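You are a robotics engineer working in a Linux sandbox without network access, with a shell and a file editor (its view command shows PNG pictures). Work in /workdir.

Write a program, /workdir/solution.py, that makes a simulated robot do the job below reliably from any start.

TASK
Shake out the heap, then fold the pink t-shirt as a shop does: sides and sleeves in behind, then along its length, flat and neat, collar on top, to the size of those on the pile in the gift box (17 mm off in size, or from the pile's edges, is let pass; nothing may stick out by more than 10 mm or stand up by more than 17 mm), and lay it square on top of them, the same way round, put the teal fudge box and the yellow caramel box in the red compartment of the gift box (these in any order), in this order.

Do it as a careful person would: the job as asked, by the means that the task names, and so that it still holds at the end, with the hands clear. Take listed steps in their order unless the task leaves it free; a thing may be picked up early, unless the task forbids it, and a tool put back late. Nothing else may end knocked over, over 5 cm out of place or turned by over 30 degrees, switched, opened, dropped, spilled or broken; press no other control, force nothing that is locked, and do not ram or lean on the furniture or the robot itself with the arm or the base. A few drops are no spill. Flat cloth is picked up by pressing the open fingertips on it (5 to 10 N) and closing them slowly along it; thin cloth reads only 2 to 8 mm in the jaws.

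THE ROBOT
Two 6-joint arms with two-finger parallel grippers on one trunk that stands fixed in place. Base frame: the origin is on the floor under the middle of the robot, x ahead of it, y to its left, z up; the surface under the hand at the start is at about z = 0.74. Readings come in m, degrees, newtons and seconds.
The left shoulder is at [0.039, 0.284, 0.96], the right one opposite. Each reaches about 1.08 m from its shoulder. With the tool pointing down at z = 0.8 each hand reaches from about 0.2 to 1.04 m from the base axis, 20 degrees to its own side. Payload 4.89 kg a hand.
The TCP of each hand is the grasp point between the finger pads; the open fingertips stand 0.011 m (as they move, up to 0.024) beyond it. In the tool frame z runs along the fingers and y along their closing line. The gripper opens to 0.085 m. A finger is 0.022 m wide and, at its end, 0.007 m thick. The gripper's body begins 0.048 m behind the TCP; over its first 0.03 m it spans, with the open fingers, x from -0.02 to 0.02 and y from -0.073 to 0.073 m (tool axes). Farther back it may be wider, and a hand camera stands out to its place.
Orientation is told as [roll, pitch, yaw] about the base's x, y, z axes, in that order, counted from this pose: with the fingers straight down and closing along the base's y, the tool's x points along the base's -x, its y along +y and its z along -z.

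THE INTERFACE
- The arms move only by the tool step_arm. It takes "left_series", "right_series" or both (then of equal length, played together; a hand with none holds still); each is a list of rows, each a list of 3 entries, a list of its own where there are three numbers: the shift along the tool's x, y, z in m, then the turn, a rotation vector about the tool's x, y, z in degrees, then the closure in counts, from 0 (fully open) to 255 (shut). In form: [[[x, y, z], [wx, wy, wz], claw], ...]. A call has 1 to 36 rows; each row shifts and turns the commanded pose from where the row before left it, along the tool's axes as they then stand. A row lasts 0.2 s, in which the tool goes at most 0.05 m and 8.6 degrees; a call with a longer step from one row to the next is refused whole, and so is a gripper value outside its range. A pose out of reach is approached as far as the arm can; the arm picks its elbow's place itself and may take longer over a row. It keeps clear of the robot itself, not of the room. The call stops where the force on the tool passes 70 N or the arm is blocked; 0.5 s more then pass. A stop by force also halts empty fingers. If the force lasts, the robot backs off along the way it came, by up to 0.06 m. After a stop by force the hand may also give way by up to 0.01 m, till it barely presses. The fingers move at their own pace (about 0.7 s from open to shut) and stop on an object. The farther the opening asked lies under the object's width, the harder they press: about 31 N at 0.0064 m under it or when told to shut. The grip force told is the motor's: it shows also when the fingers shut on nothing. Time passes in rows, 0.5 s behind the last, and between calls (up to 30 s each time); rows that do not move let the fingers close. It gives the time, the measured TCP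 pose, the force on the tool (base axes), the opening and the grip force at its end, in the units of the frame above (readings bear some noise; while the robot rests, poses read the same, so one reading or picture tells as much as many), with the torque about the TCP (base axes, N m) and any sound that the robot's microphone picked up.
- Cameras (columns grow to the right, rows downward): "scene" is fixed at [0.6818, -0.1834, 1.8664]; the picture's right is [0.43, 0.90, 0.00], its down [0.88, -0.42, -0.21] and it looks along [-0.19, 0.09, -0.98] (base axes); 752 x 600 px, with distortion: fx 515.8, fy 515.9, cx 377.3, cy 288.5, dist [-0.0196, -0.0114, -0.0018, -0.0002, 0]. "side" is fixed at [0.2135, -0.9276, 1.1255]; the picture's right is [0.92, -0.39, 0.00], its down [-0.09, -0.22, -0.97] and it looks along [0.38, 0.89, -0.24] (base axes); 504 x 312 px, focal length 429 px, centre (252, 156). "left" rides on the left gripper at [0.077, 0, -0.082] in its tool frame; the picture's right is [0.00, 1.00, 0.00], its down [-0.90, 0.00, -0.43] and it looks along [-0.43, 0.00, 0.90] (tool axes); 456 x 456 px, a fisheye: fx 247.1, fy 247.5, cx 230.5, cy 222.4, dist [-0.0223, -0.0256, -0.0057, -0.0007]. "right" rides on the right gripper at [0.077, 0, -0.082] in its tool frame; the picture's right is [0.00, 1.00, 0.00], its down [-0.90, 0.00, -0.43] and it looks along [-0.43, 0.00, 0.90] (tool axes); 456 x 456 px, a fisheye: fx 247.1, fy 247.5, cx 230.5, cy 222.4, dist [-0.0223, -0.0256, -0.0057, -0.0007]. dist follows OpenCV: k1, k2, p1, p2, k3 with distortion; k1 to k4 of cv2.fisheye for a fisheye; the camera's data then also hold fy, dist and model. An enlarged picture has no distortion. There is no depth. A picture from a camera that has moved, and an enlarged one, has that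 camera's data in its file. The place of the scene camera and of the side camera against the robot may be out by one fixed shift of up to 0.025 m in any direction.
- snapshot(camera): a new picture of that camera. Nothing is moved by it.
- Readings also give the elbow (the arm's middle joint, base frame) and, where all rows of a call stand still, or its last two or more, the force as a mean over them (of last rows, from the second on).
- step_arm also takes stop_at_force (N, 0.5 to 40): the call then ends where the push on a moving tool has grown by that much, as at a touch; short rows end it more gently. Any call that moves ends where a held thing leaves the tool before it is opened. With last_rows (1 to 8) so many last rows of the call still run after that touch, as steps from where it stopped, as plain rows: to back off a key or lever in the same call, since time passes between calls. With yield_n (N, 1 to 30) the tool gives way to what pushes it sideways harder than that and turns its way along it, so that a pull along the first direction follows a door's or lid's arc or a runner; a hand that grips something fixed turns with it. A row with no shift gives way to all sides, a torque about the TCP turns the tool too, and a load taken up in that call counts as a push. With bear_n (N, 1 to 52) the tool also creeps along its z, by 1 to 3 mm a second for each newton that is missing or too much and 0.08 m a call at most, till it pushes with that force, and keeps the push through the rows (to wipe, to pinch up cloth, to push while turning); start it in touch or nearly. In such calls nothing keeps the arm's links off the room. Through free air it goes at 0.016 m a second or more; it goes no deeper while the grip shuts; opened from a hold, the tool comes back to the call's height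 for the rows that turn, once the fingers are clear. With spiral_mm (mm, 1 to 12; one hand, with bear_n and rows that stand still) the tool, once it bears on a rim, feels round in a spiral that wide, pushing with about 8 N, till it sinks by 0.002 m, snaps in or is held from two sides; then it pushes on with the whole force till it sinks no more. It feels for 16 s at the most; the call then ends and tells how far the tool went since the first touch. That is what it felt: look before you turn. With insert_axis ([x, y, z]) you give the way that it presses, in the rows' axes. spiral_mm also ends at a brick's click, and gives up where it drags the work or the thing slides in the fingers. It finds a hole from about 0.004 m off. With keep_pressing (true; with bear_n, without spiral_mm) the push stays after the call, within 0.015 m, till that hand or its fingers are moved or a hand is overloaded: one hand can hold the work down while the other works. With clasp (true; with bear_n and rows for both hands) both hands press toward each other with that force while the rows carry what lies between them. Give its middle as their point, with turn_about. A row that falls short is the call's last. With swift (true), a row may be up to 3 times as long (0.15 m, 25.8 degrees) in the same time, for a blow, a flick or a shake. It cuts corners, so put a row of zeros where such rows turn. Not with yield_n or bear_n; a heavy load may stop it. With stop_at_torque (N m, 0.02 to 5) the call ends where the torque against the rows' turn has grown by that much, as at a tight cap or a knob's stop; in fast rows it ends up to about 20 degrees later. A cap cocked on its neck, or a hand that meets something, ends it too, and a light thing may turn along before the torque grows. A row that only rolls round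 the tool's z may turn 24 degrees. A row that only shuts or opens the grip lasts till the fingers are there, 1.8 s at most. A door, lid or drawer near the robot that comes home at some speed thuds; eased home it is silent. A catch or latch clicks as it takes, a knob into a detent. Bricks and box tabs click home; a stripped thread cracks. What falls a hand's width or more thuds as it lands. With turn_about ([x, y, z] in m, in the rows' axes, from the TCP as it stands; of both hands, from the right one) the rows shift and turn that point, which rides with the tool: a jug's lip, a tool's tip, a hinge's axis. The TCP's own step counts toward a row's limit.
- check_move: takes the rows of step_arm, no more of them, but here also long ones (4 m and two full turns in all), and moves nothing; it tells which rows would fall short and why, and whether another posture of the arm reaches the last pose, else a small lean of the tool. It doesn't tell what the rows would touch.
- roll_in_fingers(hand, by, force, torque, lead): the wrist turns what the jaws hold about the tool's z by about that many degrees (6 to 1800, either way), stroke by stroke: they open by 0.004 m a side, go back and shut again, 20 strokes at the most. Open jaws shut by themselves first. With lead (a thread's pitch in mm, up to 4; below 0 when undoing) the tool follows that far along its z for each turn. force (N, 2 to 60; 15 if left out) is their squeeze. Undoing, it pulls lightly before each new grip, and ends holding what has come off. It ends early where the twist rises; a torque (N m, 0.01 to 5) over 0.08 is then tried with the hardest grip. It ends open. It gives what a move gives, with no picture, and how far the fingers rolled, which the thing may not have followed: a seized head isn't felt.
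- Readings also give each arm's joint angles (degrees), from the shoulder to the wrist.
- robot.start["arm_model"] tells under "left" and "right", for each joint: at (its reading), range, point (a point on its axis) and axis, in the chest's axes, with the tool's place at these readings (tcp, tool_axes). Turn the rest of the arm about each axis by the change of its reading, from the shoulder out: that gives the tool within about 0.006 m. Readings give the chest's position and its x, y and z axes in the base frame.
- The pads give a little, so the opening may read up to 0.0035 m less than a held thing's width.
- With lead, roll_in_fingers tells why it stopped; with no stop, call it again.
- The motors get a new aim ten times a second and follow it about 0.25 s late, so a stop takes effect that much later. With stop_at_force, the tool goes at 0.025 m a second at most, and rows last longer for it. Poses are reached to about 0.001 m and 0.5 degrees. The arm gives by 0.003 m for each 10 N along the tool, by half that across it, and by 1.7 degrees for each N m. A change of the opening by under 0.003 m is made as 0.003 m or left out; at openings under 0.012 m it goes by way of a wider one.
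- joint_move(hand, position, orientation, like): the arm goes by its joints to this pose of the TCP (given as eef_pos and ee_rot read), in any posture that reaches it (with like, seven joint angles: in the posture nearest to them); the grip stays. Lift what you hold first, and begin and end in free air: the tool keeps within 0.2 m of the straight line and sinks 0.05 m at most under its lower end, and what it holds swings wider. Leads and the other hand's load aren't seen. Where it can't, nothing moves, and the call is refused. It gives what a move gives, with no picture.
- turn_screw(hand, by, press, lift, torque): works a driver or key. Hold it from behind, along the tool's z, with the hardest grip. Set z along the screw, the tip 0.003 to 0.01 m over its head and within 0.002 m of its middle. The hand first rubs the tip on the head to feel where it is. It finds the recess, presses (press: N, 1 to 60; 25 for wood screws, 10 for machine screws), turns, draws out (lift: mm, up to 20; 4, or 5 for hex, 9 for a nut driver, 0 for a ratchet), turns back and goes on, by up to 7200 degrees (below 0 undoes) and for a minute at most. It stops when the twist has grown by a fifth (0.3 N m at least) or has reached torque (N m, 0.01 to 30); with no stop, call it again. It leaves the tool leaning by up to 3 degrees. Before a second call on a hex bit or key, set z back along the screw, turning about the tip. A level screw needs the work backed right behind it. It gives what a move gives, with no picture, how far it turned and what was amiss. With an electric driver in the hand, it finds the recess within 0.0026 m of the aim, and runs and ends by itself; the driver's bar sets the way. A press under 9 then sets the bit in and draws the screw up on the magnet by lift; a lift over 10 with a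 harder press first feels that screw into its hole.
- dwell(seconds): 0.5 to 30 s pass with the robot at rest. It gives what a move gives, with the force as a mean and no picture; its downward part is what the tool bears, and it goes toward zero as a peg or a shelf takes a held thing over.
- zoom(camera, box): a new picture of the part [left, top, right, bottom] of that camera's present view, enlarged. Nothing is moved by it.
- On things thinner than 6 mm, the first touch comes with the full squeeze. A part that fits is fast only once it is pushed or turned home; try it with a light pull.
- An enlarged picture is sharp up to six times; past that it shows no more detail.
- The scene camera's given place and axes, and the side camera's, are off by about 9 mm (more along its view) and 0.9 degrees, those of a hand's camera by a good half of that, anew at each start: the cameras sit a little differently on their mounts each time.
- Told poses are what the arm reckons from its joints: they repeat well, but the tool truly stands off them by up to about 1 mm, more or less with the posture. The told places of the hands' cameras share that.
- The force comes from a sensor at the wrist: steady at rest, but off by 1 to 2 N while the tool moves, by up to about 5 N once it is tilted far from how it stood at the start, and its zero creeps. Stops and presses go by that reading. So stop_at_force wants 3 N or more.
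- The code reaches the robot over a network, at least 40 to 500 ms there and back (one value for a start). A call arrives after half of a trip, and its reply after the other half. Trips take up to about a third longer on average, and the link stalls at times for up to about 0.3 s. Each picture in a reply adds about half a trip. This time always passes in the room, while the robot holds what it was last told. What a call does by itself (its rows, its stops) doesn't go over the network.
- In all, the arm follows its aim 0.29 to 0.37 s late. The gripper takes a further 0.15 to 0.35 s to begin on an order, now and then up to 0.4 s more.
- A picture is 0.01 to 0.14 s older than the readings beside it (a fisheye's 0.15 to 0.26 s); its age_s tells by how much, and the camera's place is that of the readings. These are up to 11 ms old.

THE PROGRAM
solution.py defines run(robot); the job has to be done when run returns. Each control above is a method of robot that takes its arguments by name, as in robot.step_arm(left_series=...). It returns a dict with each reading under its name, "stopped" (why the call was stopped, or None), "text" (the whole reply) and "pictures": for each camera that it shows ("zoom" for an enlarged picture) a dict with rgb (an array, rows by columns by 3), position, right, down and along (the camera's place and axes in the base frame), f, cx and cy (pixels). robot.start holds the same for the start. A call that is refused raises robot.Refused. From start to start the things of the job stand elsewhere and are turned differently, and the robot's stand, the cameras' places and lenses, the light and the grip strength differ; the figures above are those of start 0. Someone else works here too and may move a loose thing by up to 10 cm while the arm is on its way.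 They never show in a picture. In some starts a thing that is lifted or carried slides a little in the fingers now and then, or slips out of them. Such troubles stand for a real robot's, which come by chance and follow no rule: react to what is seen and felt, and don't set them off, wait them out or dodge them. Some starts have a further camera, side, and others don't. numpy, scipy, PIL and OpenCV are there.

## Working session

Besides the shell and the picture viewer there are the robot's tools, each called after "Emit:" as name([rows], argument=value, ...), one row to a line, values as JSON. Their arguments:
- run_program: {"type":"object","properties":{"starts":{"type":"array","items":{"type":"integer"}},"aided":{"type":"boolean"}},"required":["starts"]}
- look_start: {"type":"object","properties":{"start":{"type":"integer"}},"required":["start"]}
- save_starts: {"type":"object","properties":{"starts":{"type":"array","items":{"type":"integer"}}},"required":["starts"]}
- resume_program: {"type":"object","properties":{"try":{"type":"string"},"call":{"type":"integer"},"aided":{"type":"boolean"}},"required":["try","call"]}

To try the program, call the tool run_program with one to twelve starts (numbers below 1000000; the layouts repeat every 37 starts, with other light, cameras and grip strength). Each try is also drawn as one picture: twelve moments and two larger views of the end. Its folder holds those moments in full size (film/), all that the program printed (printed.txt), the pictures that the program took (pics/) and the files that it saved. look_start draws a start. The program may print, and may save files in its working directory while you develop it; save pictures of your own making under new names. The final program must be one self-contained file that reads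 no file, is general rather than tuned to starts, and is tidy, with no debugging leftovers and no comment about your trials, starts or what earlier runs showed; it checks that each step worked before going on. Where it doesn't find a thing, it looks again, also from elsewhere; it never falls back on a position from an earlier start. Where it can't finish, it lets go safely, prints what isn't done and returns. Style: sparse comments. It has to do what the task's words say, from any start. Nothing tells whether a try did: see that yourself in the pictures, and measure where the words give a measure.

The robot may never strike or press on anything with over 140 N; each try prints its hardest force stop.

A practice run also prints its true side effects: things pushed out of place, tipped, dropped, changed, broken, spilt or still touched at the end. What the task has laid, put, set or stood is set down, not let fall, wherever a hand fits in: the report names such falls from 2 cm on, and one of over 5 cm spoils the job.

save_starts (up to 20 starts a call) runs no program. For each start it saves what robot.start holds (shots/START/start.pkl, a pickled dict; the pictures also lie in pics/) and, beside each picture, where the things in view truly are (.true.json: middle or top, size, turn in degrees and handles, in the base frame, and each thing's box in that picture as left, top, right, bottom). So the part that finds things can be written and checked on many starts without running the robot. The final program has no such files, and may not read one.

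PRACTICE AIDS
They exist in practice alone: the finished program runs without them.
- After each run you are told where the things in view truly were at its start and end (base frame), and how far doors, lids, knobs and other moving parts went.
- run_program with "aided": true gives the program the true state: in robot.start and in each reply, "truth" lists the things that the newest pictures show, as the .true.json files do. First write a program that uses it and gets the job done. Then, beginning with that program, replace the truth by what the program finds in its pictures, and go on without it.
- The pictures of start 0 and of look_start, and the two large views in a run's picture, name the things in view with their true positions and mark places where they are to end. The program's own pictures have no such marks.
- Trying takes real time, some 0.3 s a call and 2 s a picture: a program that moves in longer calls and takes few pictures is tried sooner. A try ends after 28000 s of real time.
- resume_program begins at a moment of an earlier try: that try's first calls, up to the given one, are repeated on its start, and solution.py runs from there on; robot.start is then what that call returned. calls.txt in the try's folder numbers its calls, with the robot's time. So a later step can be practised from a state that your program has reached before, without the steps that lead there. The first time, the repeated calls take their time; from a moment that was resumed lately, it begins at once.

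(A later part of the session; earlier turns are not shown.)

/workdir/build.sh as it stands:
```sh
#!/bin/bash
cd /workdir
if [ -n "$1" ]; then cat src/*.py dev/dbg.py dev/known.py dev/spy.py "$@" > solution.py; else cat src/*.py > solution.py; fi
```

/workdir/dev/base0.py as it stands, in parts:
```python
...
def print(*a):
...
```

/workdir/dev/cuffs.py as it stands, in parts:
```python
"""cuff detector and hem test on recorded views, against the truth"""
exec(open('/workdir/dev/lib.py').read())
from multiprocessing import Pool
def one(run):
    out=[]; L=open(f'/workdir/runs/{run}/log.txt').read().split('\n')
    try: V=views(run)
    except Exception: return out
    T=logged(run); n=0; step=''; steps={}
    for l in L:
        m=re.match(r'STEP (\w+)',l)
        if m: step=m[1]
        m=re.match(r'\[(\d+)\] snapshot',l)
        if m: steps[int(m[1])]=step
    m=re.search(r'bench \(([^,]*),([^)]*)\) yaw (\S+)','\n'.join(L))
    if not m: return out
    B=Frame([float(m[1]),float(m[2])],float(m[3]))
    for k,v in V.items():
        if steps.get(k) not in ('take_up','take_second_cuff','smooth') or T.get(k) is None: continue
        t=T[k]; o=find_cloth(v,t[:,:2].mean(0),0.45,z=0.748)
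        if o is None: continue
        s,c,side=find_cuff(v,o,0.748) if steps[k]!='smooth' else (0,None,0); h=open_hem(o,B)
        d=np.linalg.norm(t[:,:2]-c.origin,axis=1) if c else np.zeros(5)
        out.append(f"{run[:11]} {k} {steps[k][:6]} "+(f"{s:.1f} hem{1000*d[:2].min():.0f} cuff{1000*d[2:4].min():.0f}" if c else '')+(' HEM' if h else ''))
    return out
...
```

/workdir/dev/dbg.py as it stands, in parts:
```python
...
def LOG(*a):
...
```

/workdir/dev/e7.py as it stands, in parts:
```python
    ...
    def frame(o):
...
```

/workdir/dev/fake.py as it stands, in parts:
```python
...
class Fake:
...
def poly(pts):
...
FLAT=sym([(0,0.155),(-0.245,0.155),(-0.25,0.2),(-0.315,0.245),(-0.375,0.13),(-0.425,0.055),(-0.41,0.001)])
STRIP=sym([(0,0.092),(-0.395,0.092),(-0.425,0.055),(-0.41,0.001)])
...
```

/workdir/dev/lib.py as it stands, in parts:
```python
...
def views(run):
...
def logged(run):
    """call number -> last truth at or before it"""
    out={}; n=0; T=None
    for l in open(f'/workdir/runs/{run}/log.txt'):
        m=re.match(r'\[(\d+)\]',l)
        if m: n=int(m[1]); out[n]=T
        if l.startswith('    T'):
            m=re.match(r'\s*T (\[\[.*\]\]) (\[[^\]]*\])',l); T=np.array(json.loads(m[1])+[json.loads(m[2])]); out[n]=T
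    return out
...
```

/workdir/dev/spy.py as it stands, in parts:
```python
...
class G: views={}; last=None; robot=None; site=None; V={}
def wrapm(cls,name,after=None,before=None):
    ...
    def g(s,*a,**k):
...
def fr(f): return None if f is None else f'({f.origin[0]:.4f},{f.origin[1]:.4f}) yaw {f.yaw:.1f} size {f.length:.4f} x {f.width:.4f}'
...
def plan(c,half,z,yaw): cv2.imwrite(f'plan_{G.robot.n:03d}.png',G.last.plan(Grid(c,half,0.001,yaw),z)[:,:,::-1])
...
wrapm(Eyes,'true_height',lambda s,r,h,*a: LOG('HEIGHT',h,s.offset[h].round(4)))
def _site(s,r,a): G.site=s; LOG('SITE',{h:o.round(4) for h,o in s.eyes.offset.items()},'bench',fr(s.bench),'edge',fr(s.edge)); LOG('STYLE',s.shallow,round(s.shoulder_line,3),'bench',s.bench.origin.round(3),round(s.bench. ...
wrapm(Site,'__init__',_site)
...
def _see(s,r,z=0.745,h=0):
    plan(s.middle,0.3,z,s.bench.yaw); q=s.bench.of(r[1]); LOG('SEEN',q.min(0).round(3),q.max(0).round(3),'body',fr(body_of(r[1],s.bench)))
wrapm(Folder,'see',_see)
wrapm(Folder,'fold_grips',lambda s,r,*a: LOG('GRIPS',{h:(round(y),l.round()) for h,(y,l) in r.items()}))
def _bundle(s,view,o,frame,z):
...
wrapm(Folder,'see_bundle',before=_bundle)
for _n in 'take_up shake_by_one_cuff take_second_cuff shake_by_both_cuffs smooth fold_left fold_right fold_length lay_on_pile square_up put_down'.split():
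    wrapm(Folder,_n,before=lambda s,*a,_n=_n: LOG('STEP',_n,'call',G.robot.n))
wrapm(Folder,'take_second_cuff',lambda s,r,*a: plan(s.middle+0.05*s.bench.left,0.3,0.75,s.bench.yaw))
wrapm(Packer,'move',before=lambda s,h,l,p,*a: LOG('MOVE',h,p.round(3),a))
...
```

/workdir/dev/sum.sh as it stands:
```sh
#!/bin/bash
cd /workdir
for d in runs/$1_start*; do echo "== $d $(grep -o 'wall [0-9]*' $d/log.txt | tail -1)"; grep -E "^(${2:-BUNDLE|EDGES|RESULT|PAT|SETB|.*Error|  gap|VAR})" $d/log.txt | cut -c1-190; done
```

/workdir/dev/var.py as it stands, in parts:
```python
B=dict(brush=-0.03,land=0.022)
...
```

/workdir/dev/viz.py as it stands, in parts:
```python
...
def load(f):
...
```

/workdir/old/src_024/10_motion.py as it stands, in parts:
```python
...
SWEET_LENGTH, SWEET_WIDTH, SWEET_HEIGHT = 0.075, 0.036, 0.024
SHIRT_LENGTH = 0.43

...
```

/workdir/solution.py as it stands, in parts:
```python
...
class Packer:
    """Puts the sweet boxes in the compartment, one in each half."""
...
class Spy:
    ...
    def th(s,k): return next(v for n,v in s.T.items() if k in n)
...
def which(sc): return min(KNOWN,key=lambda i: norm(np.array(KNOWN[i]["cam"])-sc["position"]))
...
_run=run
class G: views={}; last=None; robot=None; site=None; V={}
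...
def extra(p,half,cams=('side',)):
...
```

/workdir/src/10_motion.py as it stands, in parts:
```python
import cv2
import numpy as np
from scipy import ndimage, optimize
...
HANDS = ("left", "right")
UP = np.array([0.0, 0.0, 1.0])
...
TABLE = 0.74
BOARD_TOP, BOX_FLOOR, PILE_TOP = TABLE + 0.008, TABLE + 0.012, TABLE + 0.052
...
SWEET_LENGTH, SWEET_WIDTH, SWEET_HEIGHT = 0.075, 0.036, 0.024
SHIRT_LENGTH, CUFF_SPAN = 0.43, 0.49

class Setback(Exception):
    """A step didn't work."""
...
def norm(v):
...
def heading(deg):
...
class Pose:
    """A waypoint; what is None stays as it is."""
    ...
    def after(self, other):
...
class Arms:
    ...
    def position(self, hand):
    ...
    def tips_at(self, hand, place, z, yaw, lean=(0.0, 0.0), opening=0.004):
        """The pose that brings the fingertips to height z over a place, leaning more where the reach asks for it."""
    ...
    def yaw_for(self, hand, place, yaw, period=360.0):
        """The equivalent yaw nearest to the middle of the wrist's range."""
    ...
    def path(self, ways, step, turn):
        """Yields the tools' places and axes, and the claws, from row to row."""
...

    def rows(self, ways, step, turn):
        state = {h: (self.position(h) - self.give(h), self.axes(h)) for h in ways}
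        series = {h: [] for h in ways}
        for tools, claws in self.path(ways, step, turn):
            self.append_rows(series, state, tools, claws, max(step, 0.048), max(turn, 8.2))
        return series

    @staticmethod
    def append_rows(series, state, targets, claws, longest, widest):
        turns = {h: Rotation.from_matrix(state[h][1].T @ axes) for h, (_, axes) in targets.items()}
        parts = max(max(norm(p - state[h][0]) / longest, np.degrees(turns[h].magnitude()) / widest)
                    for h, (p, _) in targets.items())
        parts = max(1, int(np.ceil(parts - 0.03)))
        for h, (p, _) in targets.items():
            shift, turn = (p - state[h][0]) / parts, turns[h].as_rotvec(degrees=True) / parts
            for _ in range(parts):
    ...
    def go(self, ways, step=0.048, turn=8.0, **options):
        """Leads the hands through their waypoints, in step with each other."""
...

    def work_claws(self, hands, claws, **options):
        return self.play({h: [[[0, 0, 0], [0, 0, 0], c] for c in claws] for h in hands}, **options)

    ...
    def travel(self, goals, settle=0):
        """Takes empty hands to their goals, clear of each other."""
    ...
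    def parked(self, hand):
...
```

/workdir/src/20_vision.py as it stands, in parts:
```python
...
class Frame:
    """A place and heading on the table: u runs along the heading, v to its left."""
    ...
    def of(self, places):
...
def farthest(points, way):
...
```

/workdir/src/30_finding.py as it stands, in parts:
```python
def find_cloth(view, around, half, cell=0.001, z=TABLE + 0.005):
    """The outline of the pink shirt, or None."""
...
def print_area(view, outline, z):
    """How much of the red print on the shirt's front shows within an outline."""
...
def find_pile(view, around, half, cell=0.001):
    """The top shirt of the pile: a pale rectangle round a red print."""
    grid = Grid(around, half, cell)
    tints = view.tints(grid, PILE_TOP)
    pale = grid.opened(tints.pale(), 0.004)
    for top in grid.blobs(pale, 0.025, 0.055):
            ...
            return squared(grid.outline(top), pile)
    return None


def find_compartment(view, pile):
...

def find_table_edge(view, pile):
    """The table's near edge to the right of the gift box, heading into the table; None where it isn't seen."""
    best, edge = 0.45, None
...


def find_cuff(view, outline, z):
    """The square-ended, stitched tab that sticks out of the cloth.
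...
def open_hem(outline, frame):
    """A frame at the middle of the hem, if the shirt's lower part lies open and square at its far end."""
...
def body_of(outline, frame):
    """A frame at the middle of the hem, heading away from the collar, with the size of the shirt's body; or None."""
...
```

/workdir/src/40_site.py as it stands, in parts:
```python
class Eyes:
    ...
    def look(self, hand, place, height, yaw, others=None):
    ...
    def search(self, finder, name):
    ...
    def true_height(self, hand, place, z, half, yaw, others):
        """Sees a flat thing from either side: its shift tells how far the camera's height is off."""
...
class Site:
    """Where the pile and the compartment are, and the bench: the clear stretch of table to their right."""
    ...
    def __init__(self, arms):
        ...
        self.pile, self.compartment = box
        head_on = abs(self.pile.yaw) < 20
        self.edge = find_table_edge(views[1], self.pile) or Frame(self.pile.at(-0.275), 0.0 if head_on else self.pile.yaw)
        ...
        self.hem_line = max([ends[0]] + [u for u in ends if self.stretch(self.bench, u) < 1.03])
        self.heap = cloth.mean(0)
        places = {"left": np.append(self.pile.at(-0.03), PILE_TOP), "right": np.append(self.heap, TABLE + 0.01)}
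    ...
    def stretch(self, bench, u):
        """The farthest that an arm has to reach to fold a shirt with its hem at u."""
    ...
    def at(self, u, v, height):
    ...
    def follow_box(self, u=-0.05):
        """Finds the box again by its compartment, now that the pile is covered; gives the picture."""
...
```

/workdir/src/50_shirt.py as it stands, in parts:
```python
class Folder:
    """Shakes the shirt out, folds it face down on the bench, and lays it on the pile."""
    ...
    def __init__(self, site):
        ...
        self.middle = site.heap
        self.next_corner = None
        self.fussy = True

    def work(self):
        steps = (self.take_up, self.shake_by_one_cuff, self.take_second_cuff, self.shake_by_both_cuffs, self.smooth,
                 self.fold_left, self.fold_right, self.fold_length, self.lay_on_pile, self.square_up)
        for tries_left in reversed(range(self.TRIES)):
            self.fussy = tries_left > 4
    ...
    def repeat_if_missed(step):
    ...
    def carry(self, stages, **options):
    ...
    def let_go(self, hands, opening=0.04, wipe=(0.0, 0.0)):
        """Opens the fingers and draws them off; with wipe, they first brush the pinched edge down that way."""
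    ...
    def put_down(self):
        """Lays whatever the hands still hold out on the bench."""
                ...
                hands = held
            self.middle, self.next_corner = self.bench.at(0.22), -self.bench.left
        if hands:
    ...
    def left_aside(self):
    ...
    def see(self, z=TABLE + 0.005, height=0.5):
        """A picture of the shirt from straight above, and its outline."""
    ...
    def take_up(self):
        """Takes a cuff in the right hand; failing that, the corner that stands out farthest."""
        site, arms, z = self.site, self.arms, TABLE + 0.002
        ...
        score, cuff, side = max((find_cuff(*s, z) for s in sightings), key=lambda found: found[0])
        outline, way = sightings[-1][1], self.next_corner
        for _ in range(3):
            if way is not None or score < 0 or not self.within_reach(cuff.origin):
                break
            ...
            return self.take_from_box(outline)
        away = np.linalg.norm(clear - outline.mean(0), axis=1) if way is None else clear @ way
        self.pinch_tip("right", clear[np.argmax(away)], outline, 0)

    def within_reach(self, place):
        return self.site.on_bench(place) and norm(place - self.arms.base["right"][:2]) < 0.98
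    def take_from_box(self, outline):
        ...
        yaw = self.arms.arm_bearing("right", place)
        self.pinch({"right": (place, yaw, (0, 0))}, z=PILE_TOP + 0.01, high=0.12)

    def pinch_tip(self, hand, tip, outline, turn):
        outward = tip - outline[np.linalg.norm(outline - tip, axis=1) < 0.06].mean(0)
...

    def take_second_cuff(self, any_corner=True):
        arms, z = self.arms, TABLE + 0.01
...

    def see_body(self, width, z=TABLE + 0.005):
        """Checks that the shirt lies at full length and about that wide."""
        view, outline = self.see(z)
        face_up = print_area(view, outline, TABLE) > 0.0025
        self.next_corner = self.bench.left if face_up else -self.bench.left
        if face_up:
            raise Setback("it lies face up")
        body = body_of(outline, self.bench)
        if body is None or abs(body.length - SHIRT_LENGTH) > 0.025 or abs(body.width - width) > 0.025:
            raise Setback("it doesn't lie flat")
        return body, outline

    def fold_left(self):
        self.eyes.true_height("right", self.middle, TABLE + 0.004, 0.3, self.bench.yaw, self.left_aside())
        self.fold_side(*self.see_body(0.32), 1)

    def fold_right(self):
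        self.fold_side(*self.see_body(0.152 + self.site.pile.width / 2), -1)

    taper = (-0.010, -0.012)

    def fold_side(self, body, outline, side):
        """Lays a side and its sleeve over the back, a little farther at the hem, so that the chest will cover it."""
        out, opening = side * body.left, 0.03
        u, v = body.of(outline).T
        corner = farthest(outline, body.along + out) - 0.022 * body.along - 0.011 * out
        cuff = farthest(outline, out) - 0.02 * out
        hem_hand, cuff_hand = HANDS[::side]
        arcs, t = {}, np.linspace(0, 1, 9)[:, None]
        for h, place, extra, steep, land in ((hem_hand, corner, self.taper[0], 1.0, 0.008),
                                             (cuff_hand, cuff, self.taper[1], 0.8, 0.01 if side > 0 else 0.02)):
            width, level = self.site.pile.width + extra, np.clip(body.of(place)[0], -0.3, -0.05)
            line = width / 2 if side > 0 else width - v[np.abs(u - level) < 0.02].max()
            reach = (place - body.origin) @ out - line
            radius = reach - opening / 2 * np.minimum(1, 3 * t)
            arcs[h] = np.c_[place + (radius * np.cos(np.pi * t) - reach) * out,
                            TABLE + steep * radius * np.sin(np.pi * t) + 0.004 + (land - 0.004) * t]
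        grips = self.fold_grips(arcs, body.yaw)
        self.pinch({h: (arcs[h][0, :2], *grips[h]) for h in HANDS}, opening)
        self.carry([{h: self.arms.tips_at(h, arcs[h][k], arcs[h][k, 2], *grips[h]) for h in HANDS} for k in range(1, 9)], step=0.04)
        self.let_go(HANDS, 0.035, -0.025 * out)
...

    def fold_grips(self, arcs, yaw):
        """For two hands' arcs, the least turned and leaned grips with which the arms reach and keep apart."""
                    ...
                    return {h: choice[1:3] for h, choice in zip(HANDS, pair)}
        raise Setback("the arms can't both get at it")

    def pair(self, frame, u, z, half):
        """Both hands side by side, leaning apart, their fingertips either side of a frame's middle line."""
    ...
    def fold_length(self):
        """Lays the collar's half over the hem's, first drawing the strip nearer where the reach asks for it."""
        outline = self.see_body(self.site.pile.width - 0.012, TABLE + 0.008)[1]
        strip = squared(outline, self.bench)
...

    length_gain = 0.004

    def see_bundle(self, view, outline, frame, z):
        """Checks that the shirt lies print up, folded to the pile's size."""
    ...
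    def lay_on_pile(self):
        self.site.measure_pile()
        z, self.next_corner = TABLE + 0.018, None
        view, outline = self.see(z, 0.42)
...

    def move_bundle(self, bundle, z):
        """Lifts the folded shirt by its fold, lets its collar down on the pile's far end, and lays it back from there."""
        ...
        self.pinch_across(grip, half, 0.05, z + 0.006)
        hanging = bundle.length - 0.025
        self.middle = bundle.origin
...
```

```bash
cd /workdir && cat > dev/ed.py <<'E'
def sub(f,a,b):
    s=open(f).read(); assert s.count(a)==1,(f,a,s.count(a)); open(f,'w').write(s.replace(a,b))
def between(f,a,b,new):
    s=open(f).read(); i=s.index(a); j=s.index(b,i) if b else len(s); open(f,'w').write(s[:i]+new+s[j:])
E
python3 - <<'E'
exec(open('dev/ed.py').read())
F='src/50_shirt.py'
between(F,"        self.next_corner = None\n        self.fussy","    def work",'''        self.next_cuff = None
        self.tries_left = self.TRIES

    @property
    def fussy(self):
        return self.tries_left > self.TRIES // 2

''')
between(F,"        for tries_left in reversed","    @staticmethod",'''        while True:
            try:
                for step in steps:
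                    self.repeat_if_missed(step)
                return
            except Setback as setback:
                self.put_down()
                self.tries_left -= 1
                if not self.tries_left:
                    raise
                print(f"Shaking the shirt out again: {setback}.")

''')
sub(F,"self.middle, self.next_corner = self.bench.at(0.22), -self.bench.left","self.middle = self.bench.at(0.22)")
sub(F,'''        """Takes a cuff in the right hand; failing that, the corner that stands out farthest."""''','''        """Takes a cuff in the right hand; failing that, a corner."""''')
sub(F,"outline, way = sightings[-1][1], self.next_corner","outline, way = sightings[-1][1], self.next_cuff")
sub(F,"score < 0 or not","score < -3 or not")
between(F,"        away = np.linalg.norm(clear -","    def within_reach",'''        if way is None:
            way = heading(self.bench.yaw + (125 if self.tries_left % 2 else 55))
        self.pinch_tip("right", farthest(clear, way), outline, 0)

''')
sub(F,'''z=PILE_TOP + 0.01, high=0.12)
''','''z=PILE_TOP + 0.01, high=0.12)
        self.carry([{"right": Pose(np.append(self.site.pile.at(-0.1, -0.1), PILE_TOP + 0.3))}])
''')
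sub(F,'''        self.next_corner = None
        top =''','''        self.next_cuff = None
        top =''')
between(F,"    def take_second_cuff","    def see_body",'''    def see_laid(self, z=TABLE + 0.01):
        """The left hand's picture and outline of the shirt, while the right still holds it."""
        view = self.eyes.look("left", self.middle + 0.14 * self.bench.left - 0.04 * self.bench.along, 0.4, self.bench.yaw)
        outline = find_cloth(view, self.middle, 0.4, z=z)
        if outline is None:
            raise Setback("the shirt isn't where it was laid")
        return view, outline, z

    def take_second_cuff(self, any_corner=True):
        arms, (view, outline, z) = self.arms, self.see_laid()
        held = arms.position("right")[:2]
        away = np.linalg.norm(outline - held, axis=1)
        score, cuff, _ = find_cuff(view, outline, z)
        if score >= self.CUFF_SCORE and norm(cuff.origin - held) > 0.38:
            top = np.sign(cuff.left @ (cuff.origin - held))
            self.pinch({"left": (cuff.at(-0.008, 0.012 * top), arms.yaw_for("left", cuff.origin, cuff.yaw + 180), (0, 0))})
        elif any_corner and away.max() > 0.4:
            self.pinch_tip("left", outline[np.argmax(away)], outline, 180)
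        else:
            raise Setback("its other cuff isn't to be seen")

    def spread(self, u, height, half):
        v = min(half, 0.235)
        return {h: Pose(self.site.at(u, across, height), self.bench.yaw - 90, (0, 0)) for h, across in zip(HANDS, (v, v - 2 * half))}

    def shake_by_both_cuffs(self):
        """Shakes the shirt, stretched between the hands, and lays it down with its hem away from the robot."""
        arms, u, end = self.arms, 0.22, self.site.shoulder_line
        for again in (True, True, False):
            half = min(0.205, norm(arms.position("left") - arms.position("right")) / 2)
            self.carry([{h: Pose(arms.position(h) + 0.15 * UP) for h in HANDS}, self.spread(u, 0.47, half)], step=0.06)
            self.carry([self.spread(u, 0.47, 0.275)], stop_at_force=3)
            half = norm(arms.position("left") - arms.position("right")) / 2 - 0.006
            self.carry([self.spread(u, height, half) for height in (0.39, 0.49, 0.39, 0.49, 0.49)], step=0.11)
            self.carry([self.spread(end + du, height, half) for du, height in ((0.4, 0.42), (0.38, 0.36), (0.06, 0.06), (0.0, 0.03))])
            self.middle = self.bench.at(end + 0.17)
            self.let_go(["left"])
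            if open_hem(self.see_laid()[1], self.bench):
                return self.let_go(["right"])
            if again:
                self.repeat_if_missed(lambda: self.take_second_cuff(False))
        raise Setback("it doesn't hang by both cuffs")

    def smooth(self):
        """Lifts the shirt by its hem and draws it out to its full length, which unrolls the shoulders and sleeves."""
        hem = open_hem(self.see()[1], self.bench)
        if hem is None:
            raise Setback("its hem doesn't lie open")
        half = hem.width / 2 - 0.018
        self.pinch({h: (hem.at(-0.015, side * half), hem.yaw - 90, (0, 0)) for h, side in zip(HANDS, (1, -1))})

        def holding(frame, u, height):
            return {h: self.arms.tips_at(h, frame.at(u, side * (half + 0.001)), TABLE + height, frame.yaw - 90)
                    for h, side in zip(HANDS, (1, -1))}

        u, end = self.site.shoulder_line, self.site.hem_line
        if self.site.overhang:
            way = [(u + 0.1, 0.2), (u + 0.04, 0.39), (-0.11, 0.43), (-0.11, 0.43), (-0.08, 0.37), (0.3, 0.035)]
        else:
            way = [(u + 0.085, 0.2), (u - 0.025, 0.27), (u - 0.025, 0.27), (u + 0.275, 0.035)]
        self.middle = self.bench.at(end - 0.2)
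        self.carry([holding(hem, -0.02, 0.04)] + [holding(self.bench, *place) for place in way + [(end - 0.015, 0.03), (end, 0.008)]])
        self.let_go(HANDS, wipe=0.03 * self.bench.along)

''')
between(F,"    def see_body","    def fold_grips",'''    def see_body(self, width, z=TABLE + 0.005):
        """Checks that the shirt lies face down, at full length and about that wide."""
        view, outline = self.see(z)
        face_up = print_area(view, outline, TABLE) > 0.0025
        self.next_cuff = None if width < 0.2 else self.bench.left if face_up else -self.bench.left
        if face_up:
            raise Setback("it lies face up")
        body = body_of(outline, self.bench)
        if body is None or abs(body.length - SHIRT_LENGTH) > 0.025 or abs(body.width - width) > 0.025:
            raise Setback("it doesn't lie flat")
        return body, outline

    def fold_left(self):
        self.eyes.true_height("right", self.middle, TABLE + 0.004, 0.3, self.bench.yaw, self.left_aside())
        body, outline = self.see_body(0.32)
        if self.fussy and lopsided(outline, body) > 0.02:
            raise Setback("a shoulder or sleeve is rolled up")
        self.fold_side(body, outline, 1)

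    def fold_right(self):
        self.fold_side(*self.see_body(0.155 + self.site.pile.width / 2), -1)

    taper, back = (0.0, -0.010), 0.0

    def fold_side(self, body, outline, side):
        """Lays a side and its sleeve over the back, a little farther at the shoulder, which spreads when it is lifted."""
        out, opening = side * body.left, 0.03
        hem_hand, cuff_hand = HANDS[::side]
        u, v = body.of(outline).T

        def arc(place, extra, steep, land):
            width, level = self.site.pile.width + extra, np.clip(body.of(place)[0], -0.3, -0.05)
            line = width / 2 if side > 0 else width - v[np.abs(u - level) < 0.02].max()
            reach, t = (place - body.origin) @ out - line, np.linspace(0, 1, 9)[:, None]
            radius = reach - opening / 2 * np.minimum(1, 3 * t)
            return np.c_[place + (radius * np.cos(np.pi * t) - reach) * out,
                         TABLE + steep * radius * np.sin(np.pi * t) + 0.004 + (land - 0.004) * t]

        corner = farthest(outline, body.along + out) - 0.011 * out
        cuff = farthest(outline, out) - 0.02 * out
        for inset in (0.022, 0.04, 0.06, 0.08):
            arcs = {hem_hand: arc(corner - inset * body.along, self.taper[0], 1.0, 0.008),
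                    cuff_hand: arc(cuff, self.taper[1], 0.8, 0.01 if side > 0 else 0.02)}
            grips = self.fold_grips(arcs, body.yaw)
            if grips:
                break
        else:
            raise Setback("the arms can't both get at it")
        self.pinch({h: (arcs[h][0, :2], *grips[h]) for h in HANDS}, opening)
        self.carry([{h: self.arms.tips_at(h, arcs[h][k], arcs[h][k, 2], *grips[h]) for h in HANDS} for k in range(1, 9)], step=0.04)
        if self.back:
            h = cuff_hand
            self.carry([{h: self.arms.tips_at(h, arcs[h][8, :2] + share * self.back * out, TABLE + height, *grips[h])}
                        for share, height in ((0.2, 0.028), (0.5, 0.034), (0.8, 0.025), (1.0, 0.011))], step=0.04)
            self.let_go([cuff_hand], 0.035)
            self.let_go([hem_hand], 0.035, -0.025 * out)
        else:
            self.let_go(HANDS, 0.035, -0.025 * out)
        self.middle = self.middle - 0.07 * out

''')
sub(F,'''        raise Setback("the arms can't both get at it")

    def pair''','''        return None

    def pair''')
sub(F,"self.see_body(self.site.pile.width - 0.012,","self.see_body(self.site.pile.width - 0.008,")
sub(F,"length_gain = 0.004","length_gain = 0.0")
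sub(F,"z, self.next_corner = TABLE + 0.018, None","z = TABLE + 0.018")
between(F,"        hanging = bundle.length - 0.025","XXXX" and None,'''        hanging = pile.length - 0.03
        self.middle = bundle.origin
        self.carry([self.pair(grip, 0.03, z + 0.07, half), self.pair(grip, 0.15, z + 0.21, half),
                    self.pair(grip, 0.17, PILE_TOP + hanging + 0.04, half)])
        self.middle = pile.origin
        start, end = pile.length / 2 + 0.008, 0.026 - pile.length / 2
        way = [(start, hanging + 0.04)] + [(start, hanging + 0.02)] * 3
        self.carry([self.pair(pile, u, PILE_TOP + height, half) for u, height in way], step=0.035)
        way = ((start - 0.015, hanging), (start - 0.065, hanging - 0.025), (end + 0.025, 0.05), (end, 0.015))
        self.carry([self.pair(pile, u, PILE_TOP + height, half) for u, height in way], step=0.03)
        self.let_go(HANDS, 0.045)

    def pat(self):
        """Pats the shirt flat with the left hand's open fingertips, from the fold to the shoulders."""
        arms, pile, way = self.arms, self.site.pile, []
        yaw = arms.yaw_for("left", pile.origin, pile.yaw, 180)
        for row, (u, depth) in enumerate(((-0.095, 0.007), (-0.03, 0.009), (0.005, 0.011), (0.04, 0.011), (0.072, 0.01))):
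            for v in (0.023, -0.023)[::1 if row % 2 else -1]:
                high, low = (arms.tips_at("left", pile.at(u, v), PILE_TOP + z, yaw, (0, 0), 0.085) for z in (0.05, depth))
                if norm(low.lean) < 35:
                    way += [high, high, low, low, high]
        if way:
            arms.travel({"left": way[0].after(Pose(claw=0)), "right": arms.parked("right")})
            arms.go({"left": way})

    def check_pile(self):
        """Checks the shirt against the pile's edges."""
        z, view = PILE_TOP + 0.016, self.site.follow_box()
        pile, outline = self.site.pile, find_cloth(view, self.site.pile.origin, 0.3, z=z)
        if outline is None:
            raise Setback("it isn't on the pile")
        bundle = self.see_bundle(view, outline, pile, z)
        u, v = pile.of(outline).T
        off = np.array([u.max(), -u.min(), v.max(), -v.min()]) - np.repeat([pile.length, pile.width], 2) / 2
        if off.max() > 0.010 or off.min() < -0.015 or abs(bundle.yaw - pile.yaw) > 4:
            raise Setback("it doesn't lie square on the pile")
''')
sub(F,"self.lay_on_pile, self.square_up)","self.lay_on_pile, self.pat, self.check_pile)")
sub(F,"    def move_bundle(self, bundle, z):","    def move_bundle(self, bundle, z=TABLE):")
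F='src/30_finding.py'
s=open(F).read()+'''

def lopsided(outline, frame):
    """How far an outline differs from its mirror image."""
    points = frame.of(outline)
    return float(cKDTree(points).query(points * (1, -1))[0].max())
'''
open(F,'w').write(s)
sub('src/10_motion.py',"SHIRT_LENGTH, CUFF_SPAN = 0.43, 0.49","SHIRT_LENGTH = 0.43")
sub('dev/spy.py',"s.shallow,round(s.shoulder_line,3)","s.overhang,round(s.shoulder_line,3),round(s.hem_line,3)")
sub('dev/spy.py',"lay_on_pile square_up put_down","lay_on_pile pat check_pile take_from_box put_down")
sub('dev/spy.py',"'body',fr(body_of(r[1],s.bench)))","'body',fr(b:=body_of(r[1],s.bench)),b and 'lop %.3f'%lopsided(r[1],b))")
sub('dev/spy.py',"lambda s,r,*a: LOG('GRIPS',{h:(round(y),l.round()) for h,(y,l) in r.items()})","lambda s,r,*a: LOG('GRIPS',r and {h:(round(y),l.round()) for h,(y,l) in r.items()})")
sub('dev/spy.py',"wrapm(Folder,'take_second_cuff',lambda s,r,*a: plan(s.middle+0.05*s.bench.left,0.3,0.75,s.bench.yaw))","wrapm(Folder,'see_laid',lambda s,r,*a: plan(s.middle+0.05*s.bench.left,0.3,0.75,s.bench.yaw))")
E
cat > dev/geo.py <<'E'
"""bench, reach and fold grips for known and made-up layouts; symmetry of recorded flat shirts"""
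exec(open('/workdir/dev/lib.py').read())
from fake import FLAT,STRIP
L={0:(.365,-.146,0,.6655,.252,-3.4),1:(.258,-.155,0,.563,.281,3),2:(.511,.007,-44.5,1.043,.103,-41.4),3:(.301,-.195,0,.621,.266,9.1),4:(.307,-.3,0,.617,.112,-2.4),
7:(.317,-.085,0,.62,.317,-3.2),8:(.415,-.21,0,.707,.221,.8),10:(.447,.069,-44.7,.971,.176,-41.8),12:(None,0,0,.511,.183,2),13:(None,0,0,.518,.18,-8.2),15:(.556,-.154,0,.865,.244,-3.4),
16:(.273,-.2,0,.562,.179,.3),'near,right':(.27,-.3,0,.57,.11,-8),'far,right':(.5,-.3,0,.81,.15,0)}
class R: start=start(0)
for k,(ex,ey,eyaw,x,y,yaw) in L.items():
    S=Site.__new__(Site); S.arms=Arms(R); S.eyes=None; S.pile=Frame((x,y),yaw,.229,.189); S.heap=None
    src=open('/workdir/src/40_site.py').read(); part=src[src.index('        head_on ='):src.index('        self.heap =')]
    exec('if 1:\n'+part,{**globals(),'self':S,'views':[0,0],'find_table_edge':lambda *a: ex and Frame((ex,ey),eyaw)})
    F=Folder(S); out=[]
    for side in (1,-1):
        q=FLAT*(1,1.03)+(S.hem_line+0.028,0)
        if side<0: q[:,1]=np.minimum(q[:,1],0.09)
        o=S.bench.at(q[:,:1],q[:,1:]); body=Frame(S.bench.at(S.hem_line+0.028),S.bench.yaw); n=[0]; fg=F.fold_grips
        def grips(*a): n[0]+=1; return Folder.fold_grips(F,*a)
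        F.fold_grips=grips
        def pinch(g,*a): out.append((n[0],[round(norm(x[2])) for x in g.values()])); raise Missed
        F.pinch=pinch
        try: F.fold_side(body,o,side)
        except Missed: pass
        except Setback: out.append('NO')
    print(k,S.overhang,S.bench.origin.round(3),round(S.bench.yaw),'line',S.shoulder_line,round(S.hem_line,3),'stretch',round(S.stretch(S.bench,S.hem_line),3),out)
for d in sorted(glob.glob('/workdir/runs/02[45]_start*')):
    run=os.path.basename(d); t=open(d+'/log.txt').read(); m=re.search(r'STEP fold_left.*?SEEN',t,re.S)
    if not m: continue
    n=int(re.findall(r'\[(\d+)\] snap',m[0])[-1]); B=re.search(r'bench \(([^,]*),([^)]*)\) yaw (\S+)',t); B=Frame([float(B[1]),float(B[2])],float(B[3]))
    o=find_cloth(views(run)[n],B.at(0.25),0.45); b=body_of(o,B); print(run[:3],run[9:],b and '%.3f L%.3f'%(lopsided(o,b),b.length),end=' | ')
E
python3 dev/geo.py
```

```text
0 True [ 0.377 -0.14 ] 0 line 0.07 0.43 stretch 0.909 [(1, [12, 12]), (1, [33, 12])]
1 False [ 0.41  -0.135] 0 line -0.1 0.43 stretch 0.933 [(1, [12, 12]), (1, [33, 12])]
2 False [ 0.49  -0.183] 0 line -0.07 0.435 stretch 1.027 [(1, [33, 33]), (1, [40, 24])]
3 True [ 0.313 -0.177] 0 line 0.07 0.43 stretch 0.911 [(1, [0, 0]), (1, [24, 12])]
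4 True [ 0.319 -0.283] 0 line 0.07 0.43 stretch 1.01 [(1, [12, 12]), (1, [40, 12])]
7 True [ 0.329 -0.076] 0 line 0.07 0.43 stretch 0.832 [(1, [0, 0]), (1, [12, 0])]
8 True [ 0.427 -0.185] 0 line 0.07 0.43 stretch 0.976 [(1, [24, 12]), (1, [33, 12])]
10 False [ 0.428 -0.118] 0 line -0.07 0.46 stretch 0.961 [(1, [24, 12]), (1, [33, 12])]
12 False [ 0.408 -0.227] 0 line -0.1 0.43 stretch 0.999 [(1, [24, 12]), (1, [33, 12])]
13 False [ 0.408 -0.223] 0 line -0.1 0.43 stretch 0.996 [(1, [24, 12]), (1, [33, 12])]
15 True [ 0.568 -0.148] 0 line 0.07 0.405 stretch 1.05 [(1, [40, 33]), (1, [40, 24])]
16 False [ 0.415 -0.225] 0 line -0.1 0.43 stretch 1.001 [(1, [24, 12]), (1, [33, 12])]
near,right False [ 0.412 -0.286] 0 line -0.1 0.405 stretch 1.042 [(1, [24, 12]), (1, [40, 12])]
far,right True [ 0.512 -0.253] 0 line 0.07 0.405 stretch 1.065 [(1, [40, 33]), 'NO']
024 0 0.027 L0.428 | 024 1 0.054 L0.431 | 024 10 0.049 L0.422 | 024 11 0.007 L0.426 | 024 17 0.182 L0.419 | 024 7 0.011 L0.433 | 024 8 0.122 L0.426 | 024 9 0.019 L0.436 | 025 10 0.007 L0.423 | 025 12 0.008 L0.430 | 025 2 0.013 L0.426 | 025 3 0.025 L0.407 | 025 6 0.009 L0.433 | 025 8 0.007 L0.427 | 
```

```bash
cd /workdir && python3 - <<'E'
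exec(open('dev/ed.py').read())
F='src/50_shirt.py'
sub(F,'''        corner = farthest(outline, body.along + out) - 0.011 * out
        cuff = farthest(outline, out) - 0.02 * out
        for inset in (0.022, 0.04, 0.06, 0.08):
            arcs = {hem_hand: arc(corner - inset * body.along, self.taper[0], 1.0, 0.008),
                    cuff_hand: arc(cuff, self.taper[1],''','''        corner, cuff = farthest(outline, body.along + out), farthest(outline, out)
        for from_hem, from_cuff in sorted(product((0.022, 0.04, 0.06, 0.08), (0.02, 0.04, 0.06)), key=sum):
            arcs = {hem_hand: arc(corner - 0.011 * out - from_hem * body.along, self.taper[0], 1.0, 0.008),
                    cuff_hand: arc(cuff - from_cuff * out, self.taper[1],''')
sub('src/10_motion.py',"import cv2\n","from itertools import product\n\nimport cv2\n")
E
cat > dev/end.py <<'E'
def report(tag):
    T=G.robot.th('pink'); P=G.robot.th('white'); F=Frame(P['centre'],P['yaw']+90)
    LOG('RESULT',tag,'top',T['top_z'],'corners',(1000*F.of(T['corners'])).round().astype(int).tolist(),'z',[round(1000*c[2])-794 for c in T['corners']],'hem',(1000*F.of(T['own_corners'][:2])).round().astype(int).tolist(),'neck',(1000*F.of(T['neck'])).round())
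def _edges(s,view,o,frame,z):
    if frame is not G.site.pile: return
    u,v=frame.of(o).T
    LOG('EDGES',(1000*(np.array([u.max(),-u.min(),v.max(),-v.min()])-np.repeat([frame.length,frame.width],2)/2)).round())
    extra(np.append(frame.origin,0.8),0.2,('side',))
    if G.robot.T: report('')
wrapm(Folder,'see_bundle',before=_edges)
wrapm(Folder,'pat',before=lambda s: G.robot.T and report('laid'))
class Late(Exception): pass
def _late(s):
    if time.time()-G.robot.t0>G.V.get('wall',1e9): raise Late
wrapm(Folder,'take_up',before=_late)
def main(robot):
    idx=which(robot.start['pictures']['scene']); G.V=V={**VAR.get('all',{}),**VAR.get(idx,{})}; LOG('VAR',idx,V)
    for k,x in V.items(): setattr(Folder,k,x)
    if not V.get('sweets'): Packer.pack=lambda *a: None
    _run(robot)
E
cat > dev/var.py <<'E'
B=dict(back=0.08)
VAR={'all':dict(wall=1500,sweets=1),8:B,12:B,6:B,9:B,3:B,13:B}
E
sed -i 's/BUNDLE|EDGES|RESULT|PAT|SETB|.\*Error|  gap|VAR/BUNDLE|EDGES|RESULT|SETB|.*Error|  gap|VAR|.*Late|     > .*(leant|blocked|reach|70)/' dev/sum.sh
python3 dev/geo.py | tail -3 | head -2; ./build.sh dev/end.py dev/var.py; python3 -m pyflakes solution.py 2>/dev/null | head; python3 -c "import ast;ast.parse(open('solution.py').read())"
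```

```text
near,right False [ 0.412 -0.286] 0 line -0.1 0.405 stretch 1.042 [(1, [24, 12]), (1, [40, 12])]
far,right True [ 0.512 -0.253] 0 line 0.07 0.405 stretch 1.065 [(1, [40, 33]), (3, [40, 12])]
```

```bash
cd /workdir && cat > dev/dry.py <<'E'
"""dry run of solution.py with a kinematic robot and made-up outlines"""
import sys,os,numpy as np
sys.path.insert(0,'/workdir/dev')
from fake import Fake,FLAT,STRIP,sym,poly
os.makedirs('/tmp/fk',exist_ok=True); os.chdir('/tmp/fk')
for i in sys.argv[1:]:
    g={}; exec(open('/workdir/solution.py').read(),g); R=Fake(int(i)); R.start.setdefault('truth',[])
    T={t['name']:t for t in R.start['truth']}; Frame=g['Frame']; P=T.get('folded white t-shirt')
    import json,glob
    for f in glob.glob(f'/workdir/shots/{i}/pics/*.true.json'):
        for t in json.load(open(f))['things']: T.setdefault(t['name'],t)
    R.start['truth']=list(T.values()); P=T['folded white t-shirt']; pile=Frame(P['centre'],P['yaw']+90,.229,.189); comp=Frame(pile.at(-.163),P['yaw']+180,.242,.056)
    g['find_box']=lambda *a:(pile,comp); g['refind_compartment']=lambda *a: comp; g['find_table_edge']=lambda *a: None; g['shift_between']=lambda *a: None
    def who():
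        f=sys._getframe(); n=[]
        while f: n.append(f.f_code.co_name); f=f.f_back
        return n
    def cloth(view,around,*a,**k):
        n=who(); S=g['G'].site
        if S is None or 'take_up' in n: return poly([(.1,.1),(.1,-.1),(-.1,-.1),(-.1,.1)])+T['pink t-shirt']['centre'][:2]
        B=S.bench
        if 'check_pile' in n: q=STRIP*(.53,1)*(-1,1)-(.113,0); B=pile
        elif 'take_second_cuff' in n: q=poly([(.2,-.3),(.3,0),(.3,.17),(.15,0)])
        elif 'shake_by_both_cuffs' in n or 'smooth' in n: q=FLAT+(S.shoulder_line+.33,0)
        elif 'fold_left' in n: q=FLAT+(S.hem_line+.02,0)
        elif 'fold_right' in n: q=FLAT+(S.hem_line+.02,0); q[:,1]=np.minimum(q[:,1],.092)
        elif 'fold_length' in n: q=STRIP+(S.hem_line+.02,0)
        else: q=STRIP*(.53,1)+(S.hem_line-.02,0)
        return B.at(q[:,:1],q[:,1:])
    g['find_cloth']=cloth; g['print_area']=lambda *a: 0.004 if 'see_bundle' in who() else 0.0
    g['Packer'].pack=lambda *a: None
    g['run'](R); t=open('log.txt').read()
    print(i,'calls',g['G'].robot.n,'t',round(R.t),[l for l in t.split('\n') if l.startswith(('SETB','  gap'))][:6],t.split('STEP ')[-1].split('\n')[0])
E
python3 dev/dry.py 0 4 12 10 15 2
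```

```text
0 calls 93 t 192 [] check_pile call 87
4 calls 93 t 192 [] check_pile call 87
12 calls 99 t 199 [] check_pile call 93Traceback (most recent call last):
  File "/workdir/dev/dry.py", line 12, in <module>
    R.start['truth']=list(T.values()); P=T['folded white t-shirt']; pile=Frame(P['centre'],P['yaw']+90,.229,.189); comp=Frame(pile.at(-.163),P['yaw']+180,.242,.056)
                                         ~^^^^^^^^^^^^^^^^^^^^^^^^
KeyError: 'folded white t-shirt'
```

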